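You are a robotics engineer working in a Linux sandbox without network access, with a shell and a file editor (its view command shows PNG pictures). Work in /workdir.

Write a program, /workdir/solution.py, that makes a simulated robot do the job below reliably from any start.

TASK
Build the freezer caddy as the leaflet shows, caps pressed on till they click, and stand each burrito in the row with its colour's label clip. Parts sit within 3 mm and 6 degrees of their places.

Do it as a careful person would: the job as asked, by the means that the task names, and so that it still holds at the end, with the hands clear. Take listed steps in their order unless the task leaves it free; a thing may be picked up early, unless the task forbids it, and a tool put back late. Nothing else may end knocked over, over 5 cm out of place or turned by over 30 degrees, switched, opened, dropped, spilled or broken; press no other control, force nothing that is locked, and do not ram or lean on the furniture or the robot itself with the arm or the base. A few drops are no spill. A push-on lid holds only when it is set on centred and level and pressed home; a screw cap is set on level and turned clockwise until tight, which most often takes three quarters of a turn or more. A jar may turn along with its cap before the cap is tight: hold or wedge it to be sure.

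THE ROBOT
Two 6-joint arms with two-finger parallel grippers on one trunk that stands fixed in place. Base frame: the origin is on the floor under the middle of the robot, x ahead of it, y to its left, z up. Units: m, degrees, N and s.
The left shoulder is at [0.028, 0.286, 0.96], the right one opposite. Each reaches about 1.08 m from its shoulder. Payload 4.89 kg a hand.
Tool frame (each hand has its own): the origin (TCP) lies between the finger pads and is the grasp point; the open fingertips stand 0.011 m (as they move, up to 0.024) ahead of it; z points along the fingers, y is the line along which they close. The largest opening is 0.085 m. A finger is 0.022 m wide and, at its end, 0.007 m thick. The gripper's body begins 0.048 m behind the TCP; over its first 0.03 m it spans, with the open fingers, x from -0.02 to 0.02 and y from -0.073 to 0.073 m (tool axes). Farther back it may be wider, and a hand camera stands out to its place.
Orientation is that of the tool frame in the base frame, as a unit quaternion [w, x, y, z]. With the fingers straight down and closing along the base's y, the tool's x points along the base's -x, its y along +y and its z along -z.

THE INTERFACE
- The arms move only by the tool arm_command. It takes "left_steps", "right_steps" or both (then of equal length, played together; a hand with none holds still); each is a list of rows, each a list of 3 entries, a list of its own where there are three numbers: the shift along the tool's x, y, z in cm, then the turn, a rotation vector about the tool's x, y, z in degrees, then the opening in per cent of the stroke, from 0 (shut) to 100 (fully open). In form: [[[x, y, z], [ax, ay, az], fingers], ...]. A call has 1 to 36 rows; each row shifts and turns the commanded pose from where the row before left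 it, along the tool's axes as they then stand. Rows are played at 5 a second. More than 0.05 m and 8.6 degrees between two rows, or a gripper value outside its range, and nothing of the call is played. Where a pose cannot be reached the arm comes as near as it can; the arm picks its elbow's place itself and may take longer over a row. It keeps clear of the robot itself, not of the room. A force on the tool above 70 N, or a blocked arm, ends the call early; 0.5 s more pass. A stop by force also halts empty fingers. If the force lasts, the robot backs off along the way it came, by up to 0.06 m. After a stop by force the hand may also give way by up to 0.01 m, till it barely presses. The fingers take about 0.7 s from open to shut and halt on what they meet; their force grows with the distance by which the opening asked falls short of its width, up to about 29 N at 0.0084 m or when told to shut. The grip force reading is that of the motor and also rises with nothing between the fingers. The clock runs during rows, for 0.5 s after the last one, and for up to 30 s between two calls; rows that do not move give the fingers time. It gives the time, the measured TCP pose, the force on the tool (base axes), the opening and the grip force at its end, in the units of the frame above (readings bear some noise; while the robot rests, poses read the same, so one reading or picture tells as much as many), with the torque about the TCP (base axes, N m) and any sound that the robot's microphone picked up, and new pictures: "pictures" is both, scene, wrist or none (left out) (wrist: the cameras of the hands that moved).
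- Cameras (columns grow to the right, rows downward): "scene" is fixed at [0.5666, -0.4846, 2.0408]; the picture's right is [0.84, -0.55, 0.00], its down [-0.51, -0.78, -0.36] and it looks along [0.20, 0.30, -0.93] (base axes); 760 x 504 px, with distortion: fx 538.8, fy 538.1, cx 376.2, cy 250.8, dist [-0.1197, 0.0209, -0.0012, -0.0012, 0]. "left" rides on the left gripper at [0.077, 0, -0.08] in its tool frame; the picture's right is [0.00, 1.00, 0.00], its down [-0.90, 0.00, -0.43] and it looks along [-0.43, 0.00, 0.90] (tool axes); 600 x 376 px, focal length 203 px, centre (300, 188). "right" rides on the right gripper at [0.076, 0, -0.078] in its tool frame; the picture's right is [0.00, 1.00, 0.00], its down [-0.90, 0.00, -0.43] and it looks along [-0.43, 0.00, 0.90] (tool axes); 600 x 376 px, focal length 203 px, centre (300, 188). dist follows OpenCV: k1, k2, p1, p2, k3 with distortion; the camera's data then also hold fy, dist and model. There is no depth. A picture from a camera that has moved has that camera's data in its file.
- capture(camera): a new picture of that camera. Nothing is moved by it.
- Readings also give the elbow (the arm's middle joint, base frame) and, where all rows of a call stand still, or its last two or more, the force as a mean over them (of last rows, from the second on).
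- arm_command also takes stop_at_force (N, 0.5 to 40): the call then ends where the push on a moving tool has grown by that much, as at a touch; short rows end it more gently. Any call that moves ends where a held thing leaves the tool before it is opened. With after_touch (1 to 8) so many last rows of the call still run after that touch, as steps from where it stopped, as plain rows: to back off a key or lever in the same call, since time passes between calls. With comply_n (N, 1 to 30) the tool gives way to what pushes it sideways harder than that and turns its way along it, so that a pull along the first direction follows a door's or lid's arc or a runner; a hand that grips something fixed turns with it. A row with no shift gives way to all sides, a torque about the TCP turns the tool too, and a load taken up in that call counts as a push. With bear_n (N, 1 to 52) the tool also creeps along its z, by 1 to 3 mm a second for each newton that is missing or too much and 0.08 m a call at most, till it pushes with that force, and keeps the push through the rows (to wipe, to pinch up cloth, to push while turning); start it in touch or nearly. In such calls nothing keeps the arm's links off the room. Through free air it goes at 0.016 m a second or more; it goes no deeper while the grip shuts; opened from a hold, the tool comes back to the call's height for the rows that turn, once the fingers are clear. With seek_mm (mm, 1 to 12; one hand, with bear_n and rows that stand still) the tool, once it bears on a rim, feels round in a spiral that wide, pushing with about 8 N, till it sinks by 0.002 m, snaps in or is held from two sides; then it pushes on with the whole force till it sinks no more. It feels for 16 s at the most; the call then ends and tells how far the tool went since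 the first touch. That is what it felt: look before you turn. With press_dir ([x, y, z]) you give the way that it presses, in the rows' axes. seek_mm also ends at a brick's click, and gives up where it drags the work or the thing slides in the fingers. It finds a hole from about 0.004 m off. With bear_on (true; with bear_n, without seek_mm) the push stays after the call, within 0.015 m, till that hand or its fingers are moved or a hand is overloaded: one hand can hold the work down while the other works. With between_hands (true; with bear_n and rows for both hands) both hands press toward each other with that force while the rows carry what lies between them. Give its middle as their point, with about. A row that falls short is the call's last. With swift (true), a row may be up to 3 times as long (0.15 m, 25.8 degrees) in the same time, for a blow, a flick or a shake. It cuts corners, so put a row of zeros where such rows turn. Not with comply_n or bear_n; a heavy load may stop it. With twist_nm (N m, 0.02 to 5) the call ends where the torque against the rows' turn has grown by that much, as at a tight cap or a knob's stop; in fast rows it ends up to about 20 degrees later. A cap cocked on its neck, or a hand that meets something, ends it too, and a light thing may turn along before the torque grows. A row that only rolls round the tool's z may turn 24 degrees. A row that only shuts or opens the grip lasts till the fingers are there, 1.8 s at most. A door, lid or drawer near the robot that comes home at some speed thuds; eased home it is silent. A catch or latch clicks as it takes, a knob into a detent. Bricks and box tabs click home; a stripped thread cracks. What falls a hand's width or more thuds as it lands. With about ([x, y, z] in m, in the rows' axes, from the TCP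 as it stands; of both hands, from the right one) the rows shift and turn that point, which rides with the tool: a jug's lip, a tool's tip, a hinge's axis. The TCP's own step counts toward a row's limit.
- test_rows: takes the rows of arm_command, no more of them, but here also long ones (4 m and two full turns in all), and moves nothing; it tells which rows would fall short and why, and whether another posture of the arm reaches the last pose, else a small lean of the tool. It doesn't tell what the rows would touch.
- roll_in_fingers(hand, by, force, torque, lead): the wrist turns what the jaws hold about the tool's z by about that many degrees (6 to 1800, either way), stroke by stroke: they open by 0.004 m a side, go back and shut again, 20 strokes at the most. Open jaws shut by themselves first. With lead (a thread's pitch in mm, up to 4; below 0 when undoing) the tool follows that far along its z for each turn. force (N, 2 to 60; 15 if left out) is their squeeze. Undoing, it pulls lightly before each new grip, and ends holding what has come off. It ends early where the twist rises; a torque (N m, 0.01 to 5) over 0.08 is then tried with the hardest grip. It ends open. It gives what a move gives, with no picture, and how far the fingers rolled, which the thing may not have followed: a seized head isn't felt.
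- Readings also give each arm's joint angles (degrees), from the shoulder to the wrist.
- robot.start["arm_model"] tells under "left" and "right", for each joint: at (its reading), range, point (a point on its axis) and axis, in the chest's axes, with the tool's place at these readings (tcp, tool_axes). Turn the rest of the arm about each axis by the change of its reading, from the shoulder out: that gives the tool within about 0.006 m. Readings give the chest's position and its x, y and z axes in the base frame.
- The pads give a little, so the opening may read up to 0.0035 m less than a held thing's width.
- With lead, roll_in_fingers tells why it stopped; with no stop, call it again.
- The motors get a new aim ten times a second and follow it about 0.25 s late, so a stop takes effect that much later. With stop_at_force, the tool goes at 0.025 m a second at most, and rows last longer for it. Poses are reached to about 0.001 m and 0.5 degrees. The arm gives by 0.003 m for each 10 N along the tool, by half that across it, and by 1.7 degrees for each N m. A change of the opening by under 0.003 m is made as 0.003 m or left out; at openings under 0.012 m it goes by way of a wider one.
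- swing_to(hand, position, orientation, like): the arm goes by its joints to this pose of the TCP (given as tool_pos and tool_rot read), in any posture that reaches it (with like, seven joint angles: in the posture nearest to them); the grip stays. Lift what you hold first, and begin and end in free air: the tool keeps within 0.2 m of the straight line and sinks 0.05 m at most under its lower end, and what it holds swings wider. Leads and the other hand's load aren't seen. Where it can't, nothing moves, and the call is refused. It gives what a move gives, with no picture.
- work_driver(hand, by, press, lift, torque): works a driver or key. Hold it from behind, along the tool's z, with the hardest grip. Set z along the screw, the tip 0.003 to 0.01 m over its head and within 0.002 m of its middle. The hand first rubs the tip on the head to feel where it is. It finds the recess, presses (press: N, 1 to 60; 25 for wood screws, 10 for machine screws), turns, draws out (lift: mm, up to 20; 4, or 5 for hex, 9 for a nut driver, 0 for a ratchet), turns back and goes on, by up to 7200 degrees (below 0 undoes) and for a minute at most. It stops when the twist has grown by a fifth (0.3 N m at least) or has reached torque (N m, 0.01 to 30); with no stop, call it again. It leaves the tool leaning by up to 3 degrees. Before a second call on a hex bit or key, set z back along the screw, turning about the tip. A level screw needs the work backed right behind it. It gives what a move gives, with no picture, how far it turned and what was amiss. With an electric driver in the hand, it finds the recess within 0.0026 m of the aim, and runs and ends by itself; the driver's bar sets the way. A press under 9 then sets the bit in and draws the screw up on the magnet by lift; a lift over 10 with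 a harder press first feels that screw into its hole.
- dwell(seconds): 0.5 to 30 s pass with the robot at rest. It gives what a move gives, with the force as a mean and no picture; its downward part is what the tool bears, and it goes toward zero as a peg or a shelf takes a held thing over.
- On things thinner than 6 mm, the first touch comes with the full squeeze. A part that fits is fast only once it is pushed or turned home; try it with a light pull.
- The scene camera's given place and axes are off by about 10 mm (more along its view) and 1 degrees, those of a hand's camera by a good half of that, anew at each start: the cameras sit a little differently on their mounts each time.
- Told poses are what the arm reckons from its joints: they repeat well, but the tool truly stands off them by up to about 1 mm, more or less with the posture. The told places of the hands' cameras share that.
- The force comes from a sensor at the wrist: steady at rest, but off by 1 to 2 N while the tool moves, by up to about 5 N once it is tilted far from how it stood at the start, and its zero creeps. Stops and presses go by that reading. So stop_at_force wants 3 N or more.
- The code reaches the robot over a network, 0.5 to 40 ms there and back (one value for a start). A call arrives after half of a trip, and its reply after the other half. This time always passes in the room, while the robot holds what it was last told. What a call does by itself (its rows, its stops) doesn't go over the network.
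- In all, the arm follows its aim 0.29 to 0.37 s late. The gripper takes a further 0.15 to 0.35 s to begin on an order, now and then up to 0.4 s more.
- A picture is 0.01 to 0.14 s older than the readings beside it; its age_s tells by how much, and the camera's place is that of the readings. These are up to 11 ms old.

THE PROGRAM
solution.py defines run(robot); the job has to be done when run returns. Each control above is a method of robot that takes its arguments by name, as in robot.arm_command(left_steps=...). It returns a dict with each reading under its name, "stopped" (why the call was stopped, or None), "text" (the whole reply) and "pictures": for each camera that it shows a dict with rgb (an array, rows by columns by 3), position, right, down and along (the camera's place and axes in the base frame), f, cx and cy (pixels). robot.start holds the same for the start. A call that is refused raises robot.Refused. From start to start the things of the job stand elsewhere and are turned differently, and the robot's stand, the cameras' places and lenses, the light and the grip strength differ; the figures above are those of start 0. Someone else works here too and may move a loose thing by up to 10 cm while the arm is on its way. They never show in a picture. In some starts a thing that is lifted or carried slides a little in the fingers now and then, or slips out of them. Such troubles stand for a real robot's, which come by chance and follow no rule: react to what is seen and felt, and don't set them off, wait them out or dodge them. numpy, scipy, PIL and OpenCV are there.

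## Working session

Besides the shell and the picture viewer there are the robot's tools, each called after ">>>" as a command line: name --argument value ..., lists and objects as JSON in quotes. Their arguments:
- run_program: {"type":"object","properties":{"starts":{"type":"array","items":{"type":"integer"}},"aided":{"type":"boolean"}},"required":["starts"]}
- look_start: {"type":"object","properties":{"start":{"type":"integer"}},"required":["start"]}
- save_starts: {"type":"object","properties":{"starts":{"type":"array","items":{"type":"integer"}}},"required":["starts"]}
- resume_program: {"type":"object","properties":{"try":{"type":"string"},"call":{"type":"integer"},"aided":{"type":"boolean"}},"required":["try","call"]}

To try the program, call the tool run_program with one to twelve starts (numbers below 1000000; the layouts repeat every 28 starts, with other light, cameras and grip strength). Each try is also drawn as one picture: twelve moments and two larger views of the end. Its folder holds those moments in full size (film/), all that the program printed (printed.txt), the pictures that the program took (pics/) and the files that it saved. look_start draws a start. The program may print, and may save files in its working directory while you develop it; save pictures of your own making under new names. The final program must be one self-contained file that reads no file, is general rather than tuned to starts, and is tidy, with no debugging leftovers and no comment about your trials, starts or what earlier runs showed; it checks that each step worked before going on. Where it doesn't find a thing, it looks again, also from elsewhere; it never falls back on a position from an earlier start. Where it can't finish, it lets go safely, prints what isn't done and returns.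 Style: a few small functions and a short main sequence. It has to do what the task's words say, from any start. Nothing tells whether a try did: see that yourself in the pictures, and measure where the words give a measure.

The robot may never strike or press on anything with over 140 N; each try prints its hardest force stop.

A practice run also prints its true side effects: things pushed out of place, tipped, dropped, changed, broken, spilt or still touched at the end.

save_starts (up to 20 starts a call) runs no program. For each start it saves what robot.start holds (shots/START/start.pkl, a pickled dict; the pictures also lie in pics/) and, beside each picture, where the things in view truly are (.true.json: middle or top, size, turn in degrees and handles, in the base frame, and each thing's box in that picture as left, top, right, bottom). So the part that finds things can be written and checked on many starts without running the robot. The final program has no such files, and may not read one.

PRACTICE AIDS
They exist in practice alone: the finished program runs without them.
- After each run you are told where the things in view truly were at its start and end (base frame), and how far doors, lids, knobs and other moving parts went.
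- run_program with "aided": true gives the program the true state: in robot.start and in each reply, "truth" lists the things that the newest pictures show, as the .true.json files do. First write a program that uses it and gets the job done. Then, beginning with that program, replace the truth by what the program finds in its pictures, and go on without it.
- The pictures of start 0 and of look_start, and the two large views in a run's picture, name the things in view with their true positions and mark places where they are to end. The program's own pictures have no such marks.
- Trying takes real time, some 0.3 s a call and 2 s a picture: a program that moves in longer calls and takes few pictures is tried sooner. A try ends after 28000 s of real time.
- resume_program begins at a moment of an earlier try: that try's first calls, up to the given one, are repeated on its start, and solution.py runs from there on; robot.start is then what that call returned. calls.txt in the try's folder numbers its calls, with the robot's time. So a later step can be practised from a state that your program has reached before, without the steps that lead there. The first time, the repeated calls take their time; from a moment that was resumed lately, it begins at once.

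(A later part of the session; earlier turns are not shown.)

```bash
cd /workdir; ls runs | tail -7; grep -v "^\.\|found\|lookout" runs/014_start14/printed.txt | cut -c1-175 | sed -n '/^long div/,$p' | head -120
```

```text
013_start5
014_start0
014_start11
014_start14
014_start22
014_start23
014_start5
long divider @167 t430 (230 28 38 up+z yaw -0) TRUE[-0.5  0.2  0. ] tilt 0 [L c25 t25 r0 e25 s-54 o21 g(-55 25)] [L c23 t25 r0 e75 s-68 o21 g(-55 25)]
   TEXT ["right joints allow a turn about the tool's z of: [180.0, -160.0]"] 168
   TEXT ["right joints allow a turn about the tool's z of: [190.0, -160.0]"] 169
   TEXT ["left joints allow a turn about the tool's z of: [120.0, -220.0]"] 170
   TEXT ["left joints allow a turn about the tool's z of: [120.0, -230.0]"] 171
   before grasp 0.77 [-1.7 -1.4  0.   0.   0.  -0.4]
   TEXT ["left joints allow a turn about the tool's z of: [120.0, -230.0]"] 173
   before grasp 0.45 [-2.7  0.3  0.   0.   0.   0.3]
   TEXT ["left joints allow a turn about the tool's z of: [120.0, -230.0]"] 175
   TEXT ["left joints allow a turn about the tool's z of: [120.0, -230.0]"] 176
   TEXT ["left joints allow a turn about the tool's z of: [120.0, -230.0]"] 177
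   gripped 4.1 [ 0.3  0.2  0.3 -0.1  0.3 -0.1] [ 1.2 -1.3  0.1]
   TEXT ["left joints allow a turn about the tool's z of: [120.0, -230.0]"] 178
   TEXT ["left joints allow a turn about the tool's z of: [100.0, -240.0]"] 179
   TEXT ["right joints allow a turn about the tool's z of: [210.0, -130.0]"] 180
   inspect @181 0.56 0.82 [ 0.8 -0.8 -1.   0.   0.  -0.5] [ 2.4 -0.   1.1 -0.  -0.4 -0.1] TRUE[-1.4  0.4 -0.8] tilt 0
   TEXT ["left joints allow a turn about the tool's z of: [100.0, -240.0]"] 183
   TEXT ["left joints allow a turn about the tool's z of: [100.0, -240.0]"] 184
   lowered True  [-0.2  0.  -0.4  0.1 -0.4 -0.3] [ 1.1 -1.7  1. ] 4.1
   TEXT ["left joints allow a turn about the tool's z of: [100.0, -240.0]"] 185
   TEXT ["left joints allow a turn about the tool's z of: [100.0, -240.0]"] 186
   inspect @187 0.56 0.91 [ 0.2 -0.5 -0.1  0.   0.   0. ] [ 0.5 -0.2  0.4 -1.  -0.1  0.1] TRUE[-1.4  1.4 -0.3] tilt 0
cap @188 t486 (-38 -135 8 up+z yaw -20)  [L c9 t10 r0 e94 s-2 o38 g(-4 21)] [L c4 t10 r0 e60 s8 o38 g(-4 21)]
   TEXT ["right joints allow a turn about the tool's z of: [190.0, -160.0]"] 189
   TEXT ["left joints allow a turn about the tool's z of: [170.0, -170.0]"] 190
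   TEXT ["left joints allow a turn about the tool's z of: [170.0, -170.0]"] 191
   before grasp 1.0 [ 0.2 -0.6  0.   0.   0.   0.5]
   TEXT ["left joints allow a turn about the tool's z of: [170.0, -170.0]"] 193
   before grasp 1.0 [-0.   1.   0.   0.   0.   2.7]
   TEXT ["left joints allow a turn about the tool's z of: [170.0, -170.0]"] 195
   TEXT ["left joints allow a turn about the tool's z of: [170.0, -170.0]"] 196
   TEXT ["left joints allow a turn about the tool's z of: [170.0, -170.0]"] 197
   TEXT ["left joints allow a turn about the tool's z of: [170.0, -170.0]"] 198
   gripped 23.9 [-0.4  0.2 -0.   0.1 -0.2  0.2] [-0.1 -0.2  1.3]
   TEXT ["left joints allow a turn about the tool's z of: [170.0, -170.0]"] 199
   TEXT ["left joints allow a turn about the tool's z of: [180.0, -160.0]"] 200
   TEXT ["right joints allow a turn about the tool's z of: [200.0, -140.0]"] 201
   inspect @202 0.49 1.0 [-0.3  0.3  0.5  0.   0.   0.1] [ 1.1  0.1 -0.8  0.   0.   0. ] 
   TEXT ["left joints allow a turn about the tool's z of: [180.0, -160.0]"] 204
   TEXT ["left joints allow a turn about the tool's z of: [180.0, -160.0]"] 205
   lowered True snap [-0.4  0.6  1.2 -0.1 -0.8 -0.3] [0.2 0.5 2.1] 23.9
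   TEXT ["left joints allow a turn about the tool's z of: [180.0, -160.0]"] 206
   TEXT ["left joints allow a turn about the tool's z of: [180.0, -160.0]"] 207
   inspect @208 0.59 0.92 [ 0.3  0.1 -0.5  0.   0.   0.1] [-0.5  0.7 -0.2  0.3 -0.7  0. ] 
cap @209 t536 (47 -141 8 up+z yaw 48)  [L c9 t10 r0 e82 s-3 o38 g(-4 21)] [L c2 t10 r0 e82 s-3 o38 g(-4 21)]
   TEXT ["right joints allow a turn about the tool's z of: [190.0, -160.0]"] 210
   TEXT ["left joints allow a turn about the tool's z of: [170.0, -170.0]"] 211
   before grasp 1.0 [-0.8 -0.5  0.   0.   0.   0.6]
   TEXT ["left joints allow a turn about the tool's z of: [170.0, -170.0]"] 213
   before grasp 1.0 [1.  0.3 0.  0.  0.  0.9]
   TEXT ["left joints allow a turn about the tool's z of: [170.0, -170.0]"] 215
   TEXT ["left joints allow a turn about the tool's z of: [170.0, -170.0]"] 216
   gripped 23.7 [-0.   0.1 -0.2  0.1  0.  -0. ] [-0.5 -0.1  0.9]
   TEXT ["left joints allow a turn about the tool's z of: [170.0, -170.0]"] 217
   TEXT ["left joints allow a turn about the tool's z of: [170.0, -170.0]"] 218
   TEXT ["right joints allow a turn about the tool's z of: [200.0, -140.0]"] 219
   inspect @220 0.59 0.66 [-0.2  0.3 -0.   0.   0.   0.2] [ 2.3 -0.  -1.4 -0.  -0.  -0. ] 
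   TEXT ["left joints allow a turn about the tool's z of: [170.0, -170.0]"] 222
   TEXT ["left joints allow a turn about the tool's z of: [170.0, -170.0]"] 223
   TEXT ["left joints allow a turn about the tool's z of: [170.0, -170.0]"] 224
   lowered True snap [-0.2  0.8  1.2 -0.1 -0.4  0.1] [ 0.8 -0.1  1.9] 23.7
   TEXT ["left joints allow a turn about the tool's z of: [170.0, -170.0]"] 225
   TEXT ["left joints allow a turn about the tool's z of: [170.0, -170.0]"] 226
   inspect @227 0.74 0.8 [ 0.1 -0.2  0.1  0.   0.   0.3] [-0.5  1.1  0.5  0.8 -0.2  0. ] 
cap @228 t578 (107 -112 8 up+z yaw -22)  [L c12 t20 r0 e78 s5 o38 g(-8 21)] [L c10 t20 r0 e34 s36 o38 g(-8 21)]
   TEXT ["right joints allow a turn about the tool's z of: [190.0, -160.0]"] 229
   TEXT ["left joints allow a turn about the tool's z of: [180.0, -170.0]"] 230
   before grasp 1.0 [ 0.3 -0.5  0.   0.   0.   0. ]
   TEXT ["left joints allow a turn about the tool's z of: [180.0, -170.0]"] 232
   before grasp 1.0 [0.4 1.6 0.  0.  0.  0.8]
   TEXT ["left joints allow a turn about the tool's z of: [180.0, -170.0]"] 234
   TEXT ["left joints allow a turn about the tool's z of: [180.0, -170.0]"] 235
   TEXT ["left joints allow a turn about the tool's z of: [180.0, -170.0]"] 236
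   gripped 23.2 [-0.2  0.3 -0.1 -0.1 -0.3  0. ] [-1.2 -0.4  0.9]
   TEXT ["left joints allow a turn about the tool's z of: [180.0, -170.0]"] 237
   TEXT ["left joints allow a turn about the tool's z of: [210.0, -140.0]"] 238
   TEXT ["right joints allow a turn about the tool's z of: [220.0, -130.0]"] 239
   inspect @240 0.75 0.78 [-1.  -0.9 -0.8  0.   0.  -0.2] [-0.  -0.   0.7 -0.  -0.  -0. ] 
   TEXT ["left joints allow a turn about the tool's z of: [210.0, -140.0]"] 242
   TEXT ["left joints allow a turn about the tool's z of: [210.0, -140.0]"] 243
   TEXT ["left joints allow a turn about the tool's z of: [210.0, -140.0]"] 244
   TEXT ["left joints allow a turn about the tool's z of: [210.0, -140.0]"] 245
   lowered True snap [-0.1 -0.3 -1.9  0.1 -1.  -0.1] [-5.1  1.8  3.1] 23.2
   TEXT ["left joints allow a turn about the tool's z of: [210.0, -140.0]"] 246
   TEXT ["left joints allow a turn about the tool's z of: [210.0, -130.0]"] 247
   inspect @248 0.72 0.93 [0.8 0.7 0.7 0.  0.  0. ] [-0.2  0.3 -0.3 -0.3  0.4 -0.1] 
cap @249 t622 (-91 -145 8 up+z yaw -54)  [R c9 t10 r0 e63 s3 o38 g(-4 21)] [R c2 t10 r0 e50 s-4 o38 g(-4 21)]
   TEXT ["left joints allow a turn about the tool's z of: [170.0, -170.0]"] 250
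   TEXT ["left joints allow a turn about the tool's z of: [160.0, -190.0]"] 251
   TEXT ["right joints allow a turn about the tool's z of: [170.0, -170.0]"] 252
   TEXT ["right joints allow a turn about the tool's z of: [170.0, -170.0]"] 253
   before grasp 1.0 [-0.8 -0.1  0.   0.   0.   0. ]
   TEXT ["right joints allow a turn about the tool's z of: [170.0, -170.0]"] 255
   before grasp 0.89 [-1.5  0.6  0.   0.   0.   0. ]
   TEXT ["right joints allow a turn about the tool's z of: [170.0, -170.0]"] 257
   TEXT ["right joints allow a turn about the tool's z of: [170.0, -170.0]"] 258
   TEXT ["right joints allow a turn about the tool's z of: [170.0, -170.0]"] 259
   TEXT ["right joints allow a turn about the tool's z of: [170.0, -170.0]"] 260
   gripped 23.7 [-0.5 -0.  -0.2  0.1  0.1  0.2] [ 0.9 -0.7  0.6]
   TEXT ["right joints allow a turn about the tool's z of: [170.0, -170.0]"] 261
   TEXT ["right joints allow a turn about the tool's z of: [170.0, -170.0]"] 262
   TEXT ["left joints allow a turn about the tool's z of: [160.0, -180.0]"] 263
   inspect @264 0.41 0.71 [-0.8  0.8  1.   0.   0.   0.3] [ 0.2  0.1  0.4  0.  -0.  -0. ] 
   TEXT ["right joints allow a turn about the tool's z of: [170.0, -170.0]"] 266
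   TEXT ["right joints allow a turn about the tool's z of: [170.0, -170.0]"] 267
   TEXT ["right joints allow a turn about the tool's z of: [170.0, -170.0]"] 268
   lowered True snap [ 0.6  0.8 -0.  -0.3 -0.5 -0.1] [-2.8  0.4  2.4] 23.7
   TEXT ["right joints allow a turn about the tool's z of: [170.0, -170.0]"] 269
   TEXT ["right joints allow a turn about the tool's z of: [170.0, -170.0]"] 270
   inspect @271 0.6 0.7 [-0.6  0.1 -0.1  0.   0.  -0.1] [-0.8  0.5  0.4 -0.4 -0.7  0. ] 
red clip @272 t672 (237 -145 25 up+z yaw -28) TRUE[-0.8 -1.3  0. ] tilt 0 [R c43 t45 r0 e105 s-20 o54 g(-0 18)] [R c41 t45 r0 e81 s-8 o54 g(-0 18)]
   TEXT ["left joints allow a turn about the tool's z of: [160.0, -190.0]"] 273
   TEXT ["right joints allow a turn about the tool's z of: [150.0, -190.0]"] 274
   TEXT ["right joints allow a turn about the tool's z of: [150.0, -190.0]"] 275
   before grasp 0.79 [ 0.6  0.2  0.   0.   0.  -1.2]
   TEXT ["right joints allow a turn about the tool's z of: [150.0, -190.0]"] 277
   before grasp 0.82 [-0.3  1.6  0.   0.   0.   0.6]
   TEXT ["right joints allow a turn about the tool's z of: [150.0, -190.0]"] 279
   gripped 40.0 [ 0.   0.3  0.  -0.2 -0.1  0.1] [-0.1  1.3 -0.7]
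   TEXT ["right joints allow a turn about the tool's z of: [150.0, -190.0]"] 280
```

```bash
cd /workdir; for k in 0 5 22 23; do echo "== $k"; grep -v "^\.\|lookout" runs/014_start$k/printed.txt | cut -c1-175 | grep -B7 -A8 -m1 "TROUBLE"; grep "TROUBLE\|Not done" runs/014_start$k/printed.txt; done
```

```text
== 0
   inspect @260 0.59 0.71 [-0.3 -0.2  0.3  0.   0.   0.1] [ 0.   0.  -0.5 -0.  -0.   0. ] 
   TEXT ["right joints allow a turn about the tool's z of: [180.0, -160.0]"] 262
   TEXT ["right joints allow a turn about the tool's z of: [180.0, -160.0]"] 263
   TEXT ["right joints allow a turn about the tool's z of: [180.0, -160.0]"] 264
   lowered False snap [ 0.1  0.6  1.7  0.1 -0.7  0.1] [-1.9  0.1 21.6] 23.7
   TEXT ["right joints allow a turn about the tool's z of: [180.0, -160.0]"] 265
   TEXT ["right joints allow a turn about the tool's z of: [180.0, -160.0]"] 266
TROUBLE the right arm did not arrive: it fell short @266
   TEXT ["right joints allow a turn about the tool's z of: [190.0, -160.0]"] 267
   TEXT ["left joints allow a turn about the tool's z of: [200.0, -140.0]"] 268
   TEXT ["left joints allow a turn about the tool's z of: [180.0, -160.0]"] 270
   TEXT ["left joints allow a turn about the tool's z of: [190.0, -150.0]"] 272
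   TEXT ["left joints allow a turn about the tool's z of: [160.0, -190.0]"] 274
   TEXT ["right joints allow a turn about the tool's z of: [180.0, -160.0]"] 275
   TEXT ["right joints allow a turn about the tool's z of: [180.0, -160.0]"] 276
   TEXT ["right joints allow a turn about the tool's z of: [200.0, -140.0]"] 278
TROUBLE the right arm did not arrive: it fell short @266
TROUBLE no cap in sight @281
TROUBLE no cap in sight @297
TROUBLE no cap in sight @315
TROUBLE no cap in sight @331
Not done: no cap
== 5
   TEXT ["left joints allow a turn about the tool's z of: [110.0, -240.0]"] 69
   before grasp 0.73 [-0.2  0.9  0.   0.   0.   0.3]
   TEXT ["left joints allow a turn about the tool's z of: [110.0, -240.0]"] 71
   gripped 4.0 [-0.5 -0.3  0.1  0.2  0.1  0. ] [ 0.5 -0.1  0.3]
   TEXT ["left joints allow a turn about the tool's z of: [110.0, -240.0]"] 72
   STOPPED stopped in row 7 (left hand): the held thing left the tool; the commanded pose is now the measured one call 73
   TEXT ["left joints allow a turn about the tool's z of: [110.0, -230.0]"] 73
TROUBLE the left arm did not arrive: stopped in row 7 (left hand): the held thing left the tool; the commanded pose is now the measured one @73
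   TEXT ["left joints allow a turn about the tool's z of: [110.0, -230.0]"] 74
   TEXT ["left joints allow a turn about the tool's z of: [110.0, -230.0]"] 75
   TEXT ["left joints allow a turn about the tool's z of: [200.0, -140.0]"] 76
   TEXT ["left joints allow a turn about the tool's z of: [180.0, -160.0]"] 78
   TEXT ["left joints allow a turn about the tool's z of: [200.0, -150.0]"] 80
   TEXT ["left joints allow a turn about the tool's z of: [160.0, -190.0]"] 82
   TEXT ["right joints allow a turn about the tool's z of: [190.0, -160.0]"] 83
   TEXT ["right joints allow a turn about the tool's z of: [190.0, -160.0]"] 84
TROUBLE the left arm did not arrive: stopped in row 7 (left hand): the held thing left the tool; the commanded pose is now the measured one @73
TROUBLE the left arm did not arrive: it fell short @237
TROUBLE the cap is out of reach @252
TROUBLE the cap is out of reach @268
TROUBLE the cap is out of reach @286
TROUBLE the cap is out of reach @302
Not done: no cap
== 22
   inspect @114 0.55 0.75 [-0.1  0.2 -0.1  0.   0.   0.1] [ 2.  -0.2 -1.2 -0.1 -0.9  0.1] TRUE[-1.5 -0.6 -0.6] tilt 1
   TEXT ["right joints allow a turn about the tool's z of: [170.0, -170.0]"] 116
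   TEXT ["right joints allow a turn about the tool's z of: [170.0, -170.0]"] 117
   TEXT ["right joints allow a turn about the tool's z of: [170.0, -170.0]"] 118
   TEXT ["right joints allow a turn about the tool's z of: [170.0, -170.0]"] 119
   JAMMED True  [-13.9   1.4 -56.5   0.5   0.1   0.1] [-0.1 -0.9 -0.4] 4.0
   TEXT ["right joints allow a turn about the tool's z of: [170.0, -170.0]"] 120
TROUBLE the end panel does not go home @120
   TEXT ["right joints allow a turn about the tool's z of: [170.0, -170.0]"] 121
Not done: still holding
END calls 121 time 307.5 cpu 30
TROUBLE the end panel does not go home @120
Not done: still holding
== 23
   inspect @162 0.35 0.64 [-0.3 -0.2  0.1  0.   0.  -0.1] [-0.1  0.   0.   0.  -0.3 -0. ] TRUE[ 0.1  0.  -3.7] tilt 2
   TEXT ["right joints allow a turn about the tool's z of: [160.0, -180.0]"] 164
   TEXT ["right joints allow a turn about the tool's z of: [160.0, -180.0]"] 165
   TEXT ["right joints allow a turn about the tool's z of: [160.0, -180.0]"] 166
   TEXT ["right joints allow a turn about the tool's z of: [160.0, -180.0]"] 167
   JAMMED True  [-0.4  0.6 -5.8 -0.1 -0.1  0.3] [-1.2 -0.4  1.7] 4.0
   TEXT ["right joints allow a turn about the tool's z of: [160.0, -180.0]"] 168
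TROUBLE the short divider does not go home @168
   TEXT ["right joints allow a turn about the tool's z of: [160.0, -180.0]"] 169
Not done: still holding
END calls 169 time 422.9 cpu 33
TROUBLE the short divider does not go home @168
Not done: still holding
```

```bash
cd /workdir && ls && wc -l src/*.py dev/*.py && cat build.py && cat dev/tail.py
```

```text
build.py
dev
pics
runs
shots
solution.py
src
start0
tr.py
v
    86 src/a_geometry.py
   186 src/b_shapes.py
   130 src/c_arm.py
   225 src/d_vision.py
    74 src/e_plan.py
    61 src/f_bench.py
    92 src/g_survey.py
   180 src/h_handle.py
    43 dev/ba.py
    32 dev/collect.py
    22 dev/e1.py
    37 dev/e2.py
    65 dev/e3.py
    59 dev/e4.py
    34 dev/e5.py
     5 dev/ed.py
    15 dev/k2.py
    15 dev/kin.py
    58 dev/lib0.py
     6 dev/m1.py
    84 dev/m2.py
    11 dev/m3.py
     9 dev/m4.py
    17 dev/m5.py
    19 dev/meas.py
    15 dev/mont.py
    52 dev/off.py
    21 dev/st.py
     9 dev/t1.py
    15 dev/t10.py
    32 dev/t11.py
    15 dev/t12.py
    21 dev/t13.py
     9 dev/t14.py
    15 dev/t15.py
    11 dev/t16.py
    13 dev/t17.py
    28 dev/t18.py
    34 dev/t19.py
     5 dev/t2.py
     7 dev/t20.py
    18 dev/t21.py
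    24 dev/t22.py
    16 dev/t23.py
    21 dev/t24.py
     8 dev/t25.py
    14 dev/t26.py
     7 dev/t27.py
    13 dev/t28.py
     8 dev/t29.py
     6 dev/t3.py
    27 dev/t30.py
    23 dev/t31.py
     9 dev/t4.py
    23 dev/t5.py
    27 dev/t6.py
    13 dev/t7.py
    28 dev/t8.py
     3 dev/t9.py
    56 dev/tail.py
  2211 total
import glob,sys
s=''.join(open(f).read() for f in sorted(glob.glob('/workdir/src/*.py')))
if 'final' in sys.argv: s=''.join(l for l in s.splitlines(True) if '#DBG' not in l)
else: s+=open('/workdir/dev/tail.py').read()
open('/workdir/solution.py','w').write(s); compile(s,'s','exec'); print(len(s.splitlines()),'lines')


# ---- development helpers
import pickle as _pickle, time as _time, traceback as _tb, io as _io
np.set_printoptions(suppress=True, linewidth=200, precision=2)
class _Rec:
    def __init__(s, robot): s.r, s.n, s.start, s.Refused, s.truth, s.t = robot, 0, robot.start, robot.Refused, {}, 0; s.note(robot.start)
    def note(s, r):
        s.t = r.get('time_s', s.t)
        for p in (r.get('pictures') or {}).values(): p['n'] = s.n
        if r.get('truth') is not None: s.truth = r['truth']
        if r.get('heard') and r['heard'] != 'snap': print('   HEARD', r['heard'], 'call', s.n)
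        if r.get('stopped') and 'as much as was asked' not in r['stopped']: print('   STOPPED', r['stopped'], 'call', s.n)
        odd = [l for l in r.get('text', '').split('\n') if l and not l.startswith(('left_', 'right_', 'chest', 'time', 'heard', 'stopped', 'picture'))]
        if odd and 'time_s' in r and s.n: print('   TEXT', odd, s.n)
        return r
    def arm_command(s, **k): s.n += 1; return s.note(s.r.arm_command(**k))
    def capture(s, **k): s.n += 1; return s.note(s.r.capture(**k))
    def dwell(s, **k): s.n += 1; return s.note(s.r.dwell(**k))
def describe(bench, t):
    P = inv(bench.site) @ t.pose
    up = int(np.argmax(abs(P[2, :3]))); ax = 0 if up == 2 or 'burr' not in t.shape.name else 2
    return '@%d t%d (%.0f %.0f %.0f up%s%s yaw %.0f) %s' % (_R.n, _R.t, *P[:3, 3], '+-'[int(P[2, up] < 0)], 'xyz'[up], np.degrees(np.arctan2(P[1, ax], P[0, ax])), truth_error(bench, t))
def describe_hold(h):
    p = h.arm.posture(h.tool)
    return '[%s c%.0f t%.0f r%.0f e%.0f s%.0f o%.0f g(%.0f %.0f)]' % (h.arm.name[0].upper(), h.cost, np.degrees(np.arccos(min(1, -h.tool[2, 2]))), np.degrees(np.arcsin(h.tool[2, 1])), p[2], p[5], h.grasp.opening, h.grasp.pose[0, 3], h.grasp.pose[2, 3])
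def truth_error(bench, t):
    c = [o for o in _R.truth if o['name'].split()[-1] == t.shape.name.split()[-1]]
    if not c: return ''
    o = min(c, key=lambda o: norm(np.multiply(o['centre'], 1000) - t.pose[:3, 3]))
    return 'TRUE%s tilt %s' % (((np.multiply(o['centre'], 1000) - t.pose[:3, 3]) @ bench.site[:3, :3]).round(1), o.get('tilt'))
class _P(_pickle.Pickler):
    def persistent_id(s, o):
        if isinstance(o, type) and o.__name__ in ('Thing', 'Frame', 'View', 'Arm', 'Bench', 'Grasp', 'Hold'): return ('global', o.__name__)
        if isinstance(o, Shape):
            n = [k for k, v in globals().items() if v is o]
            return ('global', n[0]) if n else ('fingers', [g for g in range(-2, 90) if fingers(g) is o][0])
        if isinstance(o, _Rec): return ('none',)
        if isinstance(o, np.ndarray) and o.size > 20000: return ('none',)
_vi = View.__init__
def _vinit(self, arm, picture, *a):
    _vi(self, arm, picture, *a); self.n, self.arm = picture['n'], arm
    if _B[0] is not None:
        with open('state.pkl', 'ab') as f: _P(f).dump((self.n, self, _B[0]))
View.__init__ = _vinit
_B = [None]; _bi = Bench.__init__
def _binit(self, robot): _bi(self, robot); _B[0] = self
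Bench.__init__ = _binit
_run = run
def run(robot):
    global _R
    _R = _Rec(robot); t0 = _time.process_time()
    try: _run(_R)
    except Exception: print(_tb.format_exc())
    for i in range(2): print('.' * 1 + ' ' * 1500 + '.')
    print('END calls', _R.n, 'time', _R.t, 'cpu', round(_time.process_time() - t0))
```

```bash
cd /workdir && cat src/a_geometry.py src/b_shapes.py
```

```text
"""Build the freezer caddy and fill it, with two arms and their hand cameras.

Lengths are in mm, angles in degrees, poses are 4 x 4 matrices in the robot's base frame.
The caddy's own frame lies on the counter under its middle: x to the right, y to the back.
"""
import heapq
from collections import namedtuple
from functools import lru_cache
from itertools import chain, islice, product

import cv2
import numpy as np
from numpy.linalg import inv, norm
from scipy.spatial.transform import Rotation


class Trouble(Exception):
    """A step did not work out."""


# ---------------------------------------------------------------- poses

def shift(x=0, y=0, z=0):
    pose = np.eye(4)
    pose[:3, 3] = x, y, z
    return pose


def turn(x=0, y=0, z=0):
    pose = np.eye(4)
    pose[:3, :3] = cv2.Rodrigues(np.radians([x, y, z]))[0]
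    return pose


def nudge(amounts):
    """The pose for six numbers: a shift and a rotation vector."""
    return shift(*amounts[:3]) @ turn(*amounts[3:])


def offset(a, b):
    """The six numbers that lead from pose a to pose b, in a's axes."""
    step = inv(a) @ b
    return np.r_[step[:3, 3], Rotation.from_matrix(step[:3, :3]).as_rotvec(degrees=True)]


def within(a, b, distance, angle):
    way = offset(a, b)
    return norm(way[:3]) <= distance and norm(way[3:]) <= angle


def turned(pose, motion):
    """The pose after a motion about its own origin, along the outer axes."""
    return shift(*pose[:3, 3]) @ motion @ shift(*-pose[:3, 3]) @ pose


def placed(pose, points):
    return points @ pose[:3, :3].T + pose[:3, 3]


STILL = np.eye(4)
DOWN = turn(y=180)  # fingers down, camera on the side of -x


def pointing(heading, tilt):
    """A tool orientation whose fingers lean by tilt toward heading."""
    return turn(z=heading) @ turn(y=-tilt) @ DOWN


class Frame:
    """A pose, given relative to whatever holds it."""

    def __init__(self, local, holder=None):
        self.local, self.holder = local, holder

    @property
    def pose(self):
        return self.holder.pose @ self.local if self.holder else self.local

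    def attach(self, holder):
        self.local, self.holder = inv(holder.pose) @ self.pose if holder else self.pose, holder


class Thing(Frame):
    def __init__(self, shape, local, holder=None):
        super().__init__(local, holder)
        self.shape = shape


# ---------------------------------------------------------------- shapes

def block(x, y, z):
    """The corners of a box; a side is a range, or a width about zero."""
    return np.array(list(product(*[s if np.ndim(s) else (-s / 2, s / 2) for s in (x, y, z)])), float)


def lathe(profile, x=0, y=0):
    angles = np.radians(np.arange(0, 360, 15))
    return np.array([(x + r * np.cos(a), y + r * np.sin(a), z) for r, z in profile for a in angles])


class Shape:
    """Convex pieces. Their boxes, with edges rounded off, stand in for them in tests of room and sight.

    Only the exact pieces are matched to pictures. The rests are the ways in which it can lie on the counter."""

    def __init__(self, name, colour, exact, rough=(), rounding=0, rests=(STILL,)):
        self.name, self.colour, self.rounding, self.rests = name, colour, rounding, rests
        self.exact, self.pieces = exact, [*exact, *rough]
        low, high = np.array([p.min(0) for p in self.pieces]), np.array([p.max(0) for p in self.pieces])
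        self.middles, self.halves = (low + high) / 2, (high - low) / 2
        self.corners = np.vstack(self.pieces)
        self.radius = norm(self.corners, axis=1).max()

    def distance(self, points):
        outside = abs(points[:, None] - self.middles) - self.halves + self.rounding
        return (norm(np.maximum(outside, 0), axis=2) + np.minimum(outside.max(2), 0)).min(1) - self.rounding

    def entry(self, eye, rays):
        """After how many of its lengths each ray meets each piece."""
        rays = np.where(abs(rays) < 1e-6, 1e-6, rays)[:, None]
        middle, half = (self.middles - eye) / rays, (self.halves - self.rounding / 6) / abs(rays)
        near, far = (middle - half).max(2), (middle + half).min(2)
        return np.where((near < far) & (far > 0), near, np.inf)

    @lru_cache(None)
    def balls(self):
        """Balls that fill the shape, as rows of x, y, z and radius."""
        balls = []
        for middle, half in zip(self.middles, self.halves):
            radius = half.min()
            axes = [np.linspace(radius - h, h - radius, int(np.ceil(2 * (h - radius) / max(radius, 6))) + 1)
                    for h in half]
            balls += [(*(middle + p), radius) for p in product(*axes)]
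            balls += [(*(middle + p), self.rounding) for p in block(*2 * (half - self.rounding))]
        return np.unique(np.round(balls, 2), axis=0)


def clearance(movers, obstacles):
    """The least distance between two sets of things, up to 40 mm."""
    centres = np.vstack([placed(mover.pose, mover.shape.balls()[:, :3]) for mover in movers])
    radii = np.concatenate([mover.shape.balls()[:, 3] for mover in movers])
    least = 40
    for thing in obstacles:
        pose = thing.pose
        near = norm(centres - pose[:3, 3], axis=1) < thing.shape.radius + radii + max(least, 0)
        if near.any():
            least = min(least, (thing.shape.distance((centres[near] - pose[:3, 3]) @ pose[:3, :3]) - radii[near]).min())
    return least


# ---------------------------------------------------------------- the robot's shapes

OPEN = 85
PAD = [(10.8, -38), (10.8, -4), (9.5, -0.9), (6.5, 0.4)]  # half of a finger's outline, back from its tip
FOREARM = Shape("forearm", "", [block(80, 80, (0, 435))], rounding=40)
WRIST_BEAM = Shape("wrist", "", [block(84, 230, 84)], rounding=38)
WRIST_JOINT = Shape("wrist", "", [block((-58, 142), 84, 84)], rounding=34)
PALM = Shape("palm", "", [block(78, 78, (-300, -74))], rounding=30)
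FITTINGS = Shape("camera and plug", "", [block((35, 100), 42, (-118, -72)), block((-57, -26), 38, (-122, -74))])


def fingertip(gap):
    """How far the fingertips stand ahead of the tool point."""
    return np.sqrt(57 ** 2 - (gap / 2 - 5.7) ** 2) - 32.5


@lru_cache(None)
def fingers(gap):
    half, tip = gap / 2 + 0.3, fingertip(gap)
    pads = [np.array([(side * x, s * y, tip + z) for x, z in PAD for side in (-1, 1) for y in (half, half + 6.4)])
            for s in (-1, 1)]
    links = [block(40, max(gap + 62, 124), (-80, tip - 66))]
    for s in (-1, 1):
        links += [block(15, (s * (half + 6), s * (half + 12)), (tip - 38, tip - 6)),
                  block(34, (s * half * 0.75, s * (half + 27)), (tip - 51, tip - 39)),
                  block(39, (s * half * 0.4, s * (half + 36)), (tip - 66, tip - 51))]
    return Shape("fingers", "black", pads, links)


# ---------------------------------------------------------------- the kit

Grasp = namedtuple("Grasp", "pose width opening cost")


def grasp(point, heading, tilt, beyond, width, opening, cost=0):
    """A grasp whose fingertips reach this far beyond a point of the part."""
    return Grasp(shift(*point) @ pointing(heading, tilt) @ shift(z=beyond - fingertip(width)), width, opening, cost)


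class Part(Shape):
    """A shape to be put into the caddy.

    twins are the turns that leave it as it is, marks the paler points that tell its top from its bottom.
    drops are the heights from which it may slide home, skews the angles by which closing fingers may turn it."""

    def __init__(self, name, colour, exact, rests, twins, grasps, marks=(), rounding=0, drops=(0,), skews=()):
        super().__init__(name, colour, exact, rounding=rounding, rests=rests)
        self.twins, self.grasps, self.marks, self.drops = twins, grasps, np.array(marks, float), drops
        self.skews = [0, *skews, *np.negative(skews)]


HALF_TURN = [STILL, turn(z=180)]
ANY_TURN = [turn(z=angle) for angle in range(0, 360, 15)]


def panel(name, colour, length, notches, ears=0):
    pieces = [block(length, 4, 60)] + [block(length + 2 * ears, 4, (10.5, 30))] * (ears > 0)
    grasps = [grasp((x * (np.sign(tilt) or 1), 0, 30 - depth), 0, tilt, depth, 4, 21, abs(x) / 4 + 14 - depth)
              for tilt in (0, 15, -15, 25, -25, 35, -35, 45, -45) for x in (0, 6, -12, -24, -51, -60)
              for depth in (14, 8) if abs(x) < length / 2 - 20]
    marks = [(x, 0, z) for x, depth in notches for z in np.linspace(depth, np.sign(depth) * 27, 5)]
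    return Part(name, colour, pieces, [shift(z=38), shift(z=2) @ turn(x=90)], HALF_TURN, grasps, marks, skews=(3, 6))


def cap():
    grasps = [grasp((0, 0, -5 + 11 * abs(np.sin(np.radians(tilt)))), 0, tilt, 0, 24, 38)
              for tilt in (0, 10, 20, 30, 40, 50, -15, -30)]
    profile = [(12, -8), (12, 6.3), (11.5, 7.5), (10.3, 8)]
    return Part("cap", "black", [lathe(profile)], [shift(z=8)], ANY_TURN, grasps, rounding=4)


def clip(colour):
    by_faces = [grasp((0, 0, 9), 0, tilt, 8, 10, 22) for tilt in (0, 15, 30, 45, -15, -30)]
    by_ends = [grasp((0, y, z), heading, tilt * heading / 90, 0, 40, 54, 15) for heading in (90, -90)
               for y, z, tilt in ((0, 3, 0), (3, 6, 20), (2, 4, 35), (-5.5, 2, 45), (-5, 1, 55), (-2, 0, 90), (-5.5, 0, 135))]
    rests = [shift(z=17), shift(z=5) @ turn(x=90)]
    label = list(product(range(-14, 15, 2), (5,), (7, 9, 11)))
    return Part(colour + " clip", colour, [block(40, 10, 34)], rests, HALF_TURN, by_faces + by_ends, label, drops=(0, 4, 8))


def burrito(colour):
    roll = lathe([(r, z * end) for r, z in ((21, 38), (19, 46), (14.5, 52), (8, 55)) for end in (-1, 1)])
    grasps = [grasp((0, 0, z), 0, tilt * side, beyond, 42, 52, abs(z - 30) / 4 + 12 - beyond)
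              for z in (35, 28, 10) for tilt in (30, 37, 45, 60, 90) for side in (1, -1) for beyond in (12, 6)]
    twins = [twin @ end for twin in ANY_TURN for end in (STILL, turn(x=180))]
    return Part(colour + " burrito", colour, [roll], [shift(z=21) @ turn(x=90)], twins, grasps,
                rounding=19, drops=(0, 8, 16, 24), skews=(10, 20, 30, 40))


COUNTER = 910  # its height
CORNERS = list(product((-1, 1), (1, -1)))
SLOTS = (75, 25, -25, -75)
TOP = Shape("counter", "", [block(3000, 3000, (-100, 0))])
LEAFLET = Shape("leaflet", "paper", [block(420, 2, (0, 297))])
LEAFLET_FOOT = Shape("leaflet", "paper", [block(420, (0, 170), (0, 2))])
RACK = Shape("rack", "wood", [block(90, 200, (0, 8))] + [block(90, (y - 9, y + 9), (8, 31)) for y in SLOTS],
             [block(116, (-77, -73), (8, 33))])
RACK_LOAD = Shape("whatever stands in a rack", "wood", [block(184, (y - 3, y + 3), (8, 68)) for y in SLOTS])
BASE = Shape("base", "grey", [block(199.6, 143.6, (0, 12))]
             + [block((76.2 * x, 91.8 * x), (48.3 * y, 63.7 * y), (12, 72)) for x, y in CORNERS]
             + [lathe([(4, 72), (4, 77), (3.5, 79), (2, 80.5)], 86 * x, 58 * y) for x, y in CORNERS])
SIDE_PANEL = panel("side panel", "blue", 161, [(-28, 13), (28, 13)])
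END_PANEL = panel("end panel", "blue", 105, [(0, 13)])
SHORT_DIVIDER = panel("short divider", "white", 107, [(0, 3)], ears=10.5)
LONG_DIVIDER = panel("long divider", "white", 163, [(-28, -3), (28, -3)], ears=10.5)
CAP = cap()
RED_CLIP, GREEN_CLIP = clip("red"), clip("green")
RED_BURRITO, GREEN_BURRITO = burrito("red"), burrito("green")

# The leaflet's steps: what goes where in the caddy's frame.
STEPS = ([(SIDE_PANEL, shift(0, y, 42)) for y in (56, -56)]
         + [(END_PANEL, shift(x, 0, 42) @ turn(z=90)) for x in (84, -84)]
         + [(SHORT_DIVIDER, shift(x, 0, 42) @ turn(z=90)) for x in (-28, 28)]
         + [(LONG_DIVIDER, shift(0, 0, 42))]
         + [(CAP, shift(86 * x, 58 * y, 80.5)) for x, y in CORNERS]
         + [(RED_CLIP, shift(0, -56, 73)), (GREEN_CLIP, shift(0, 56, 73))]
         + [(RED_BURRITO, shift(x, -28, 67)) for x in (56, 0, -56)]
         + [(GREEN_BURRITO, shift(x, 28, 67)) for x in (-56, 0, 56)])

# Large things are looked for first, since a part of one could pass for a small one.
SEARCH_ORDER = ([RACK] * 2 + [SIDE_PANEL] * 2 + [END_PANEL] * 2 + [LONG_DIVIDER] + [SHORT_DIVIDER] * 2
                + [RED_BURRITO] * 3 + [GREEN_BURRITO] * 3 + [RED_CLIP, GREEN_CLIP] + [CAP] * 4)
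```

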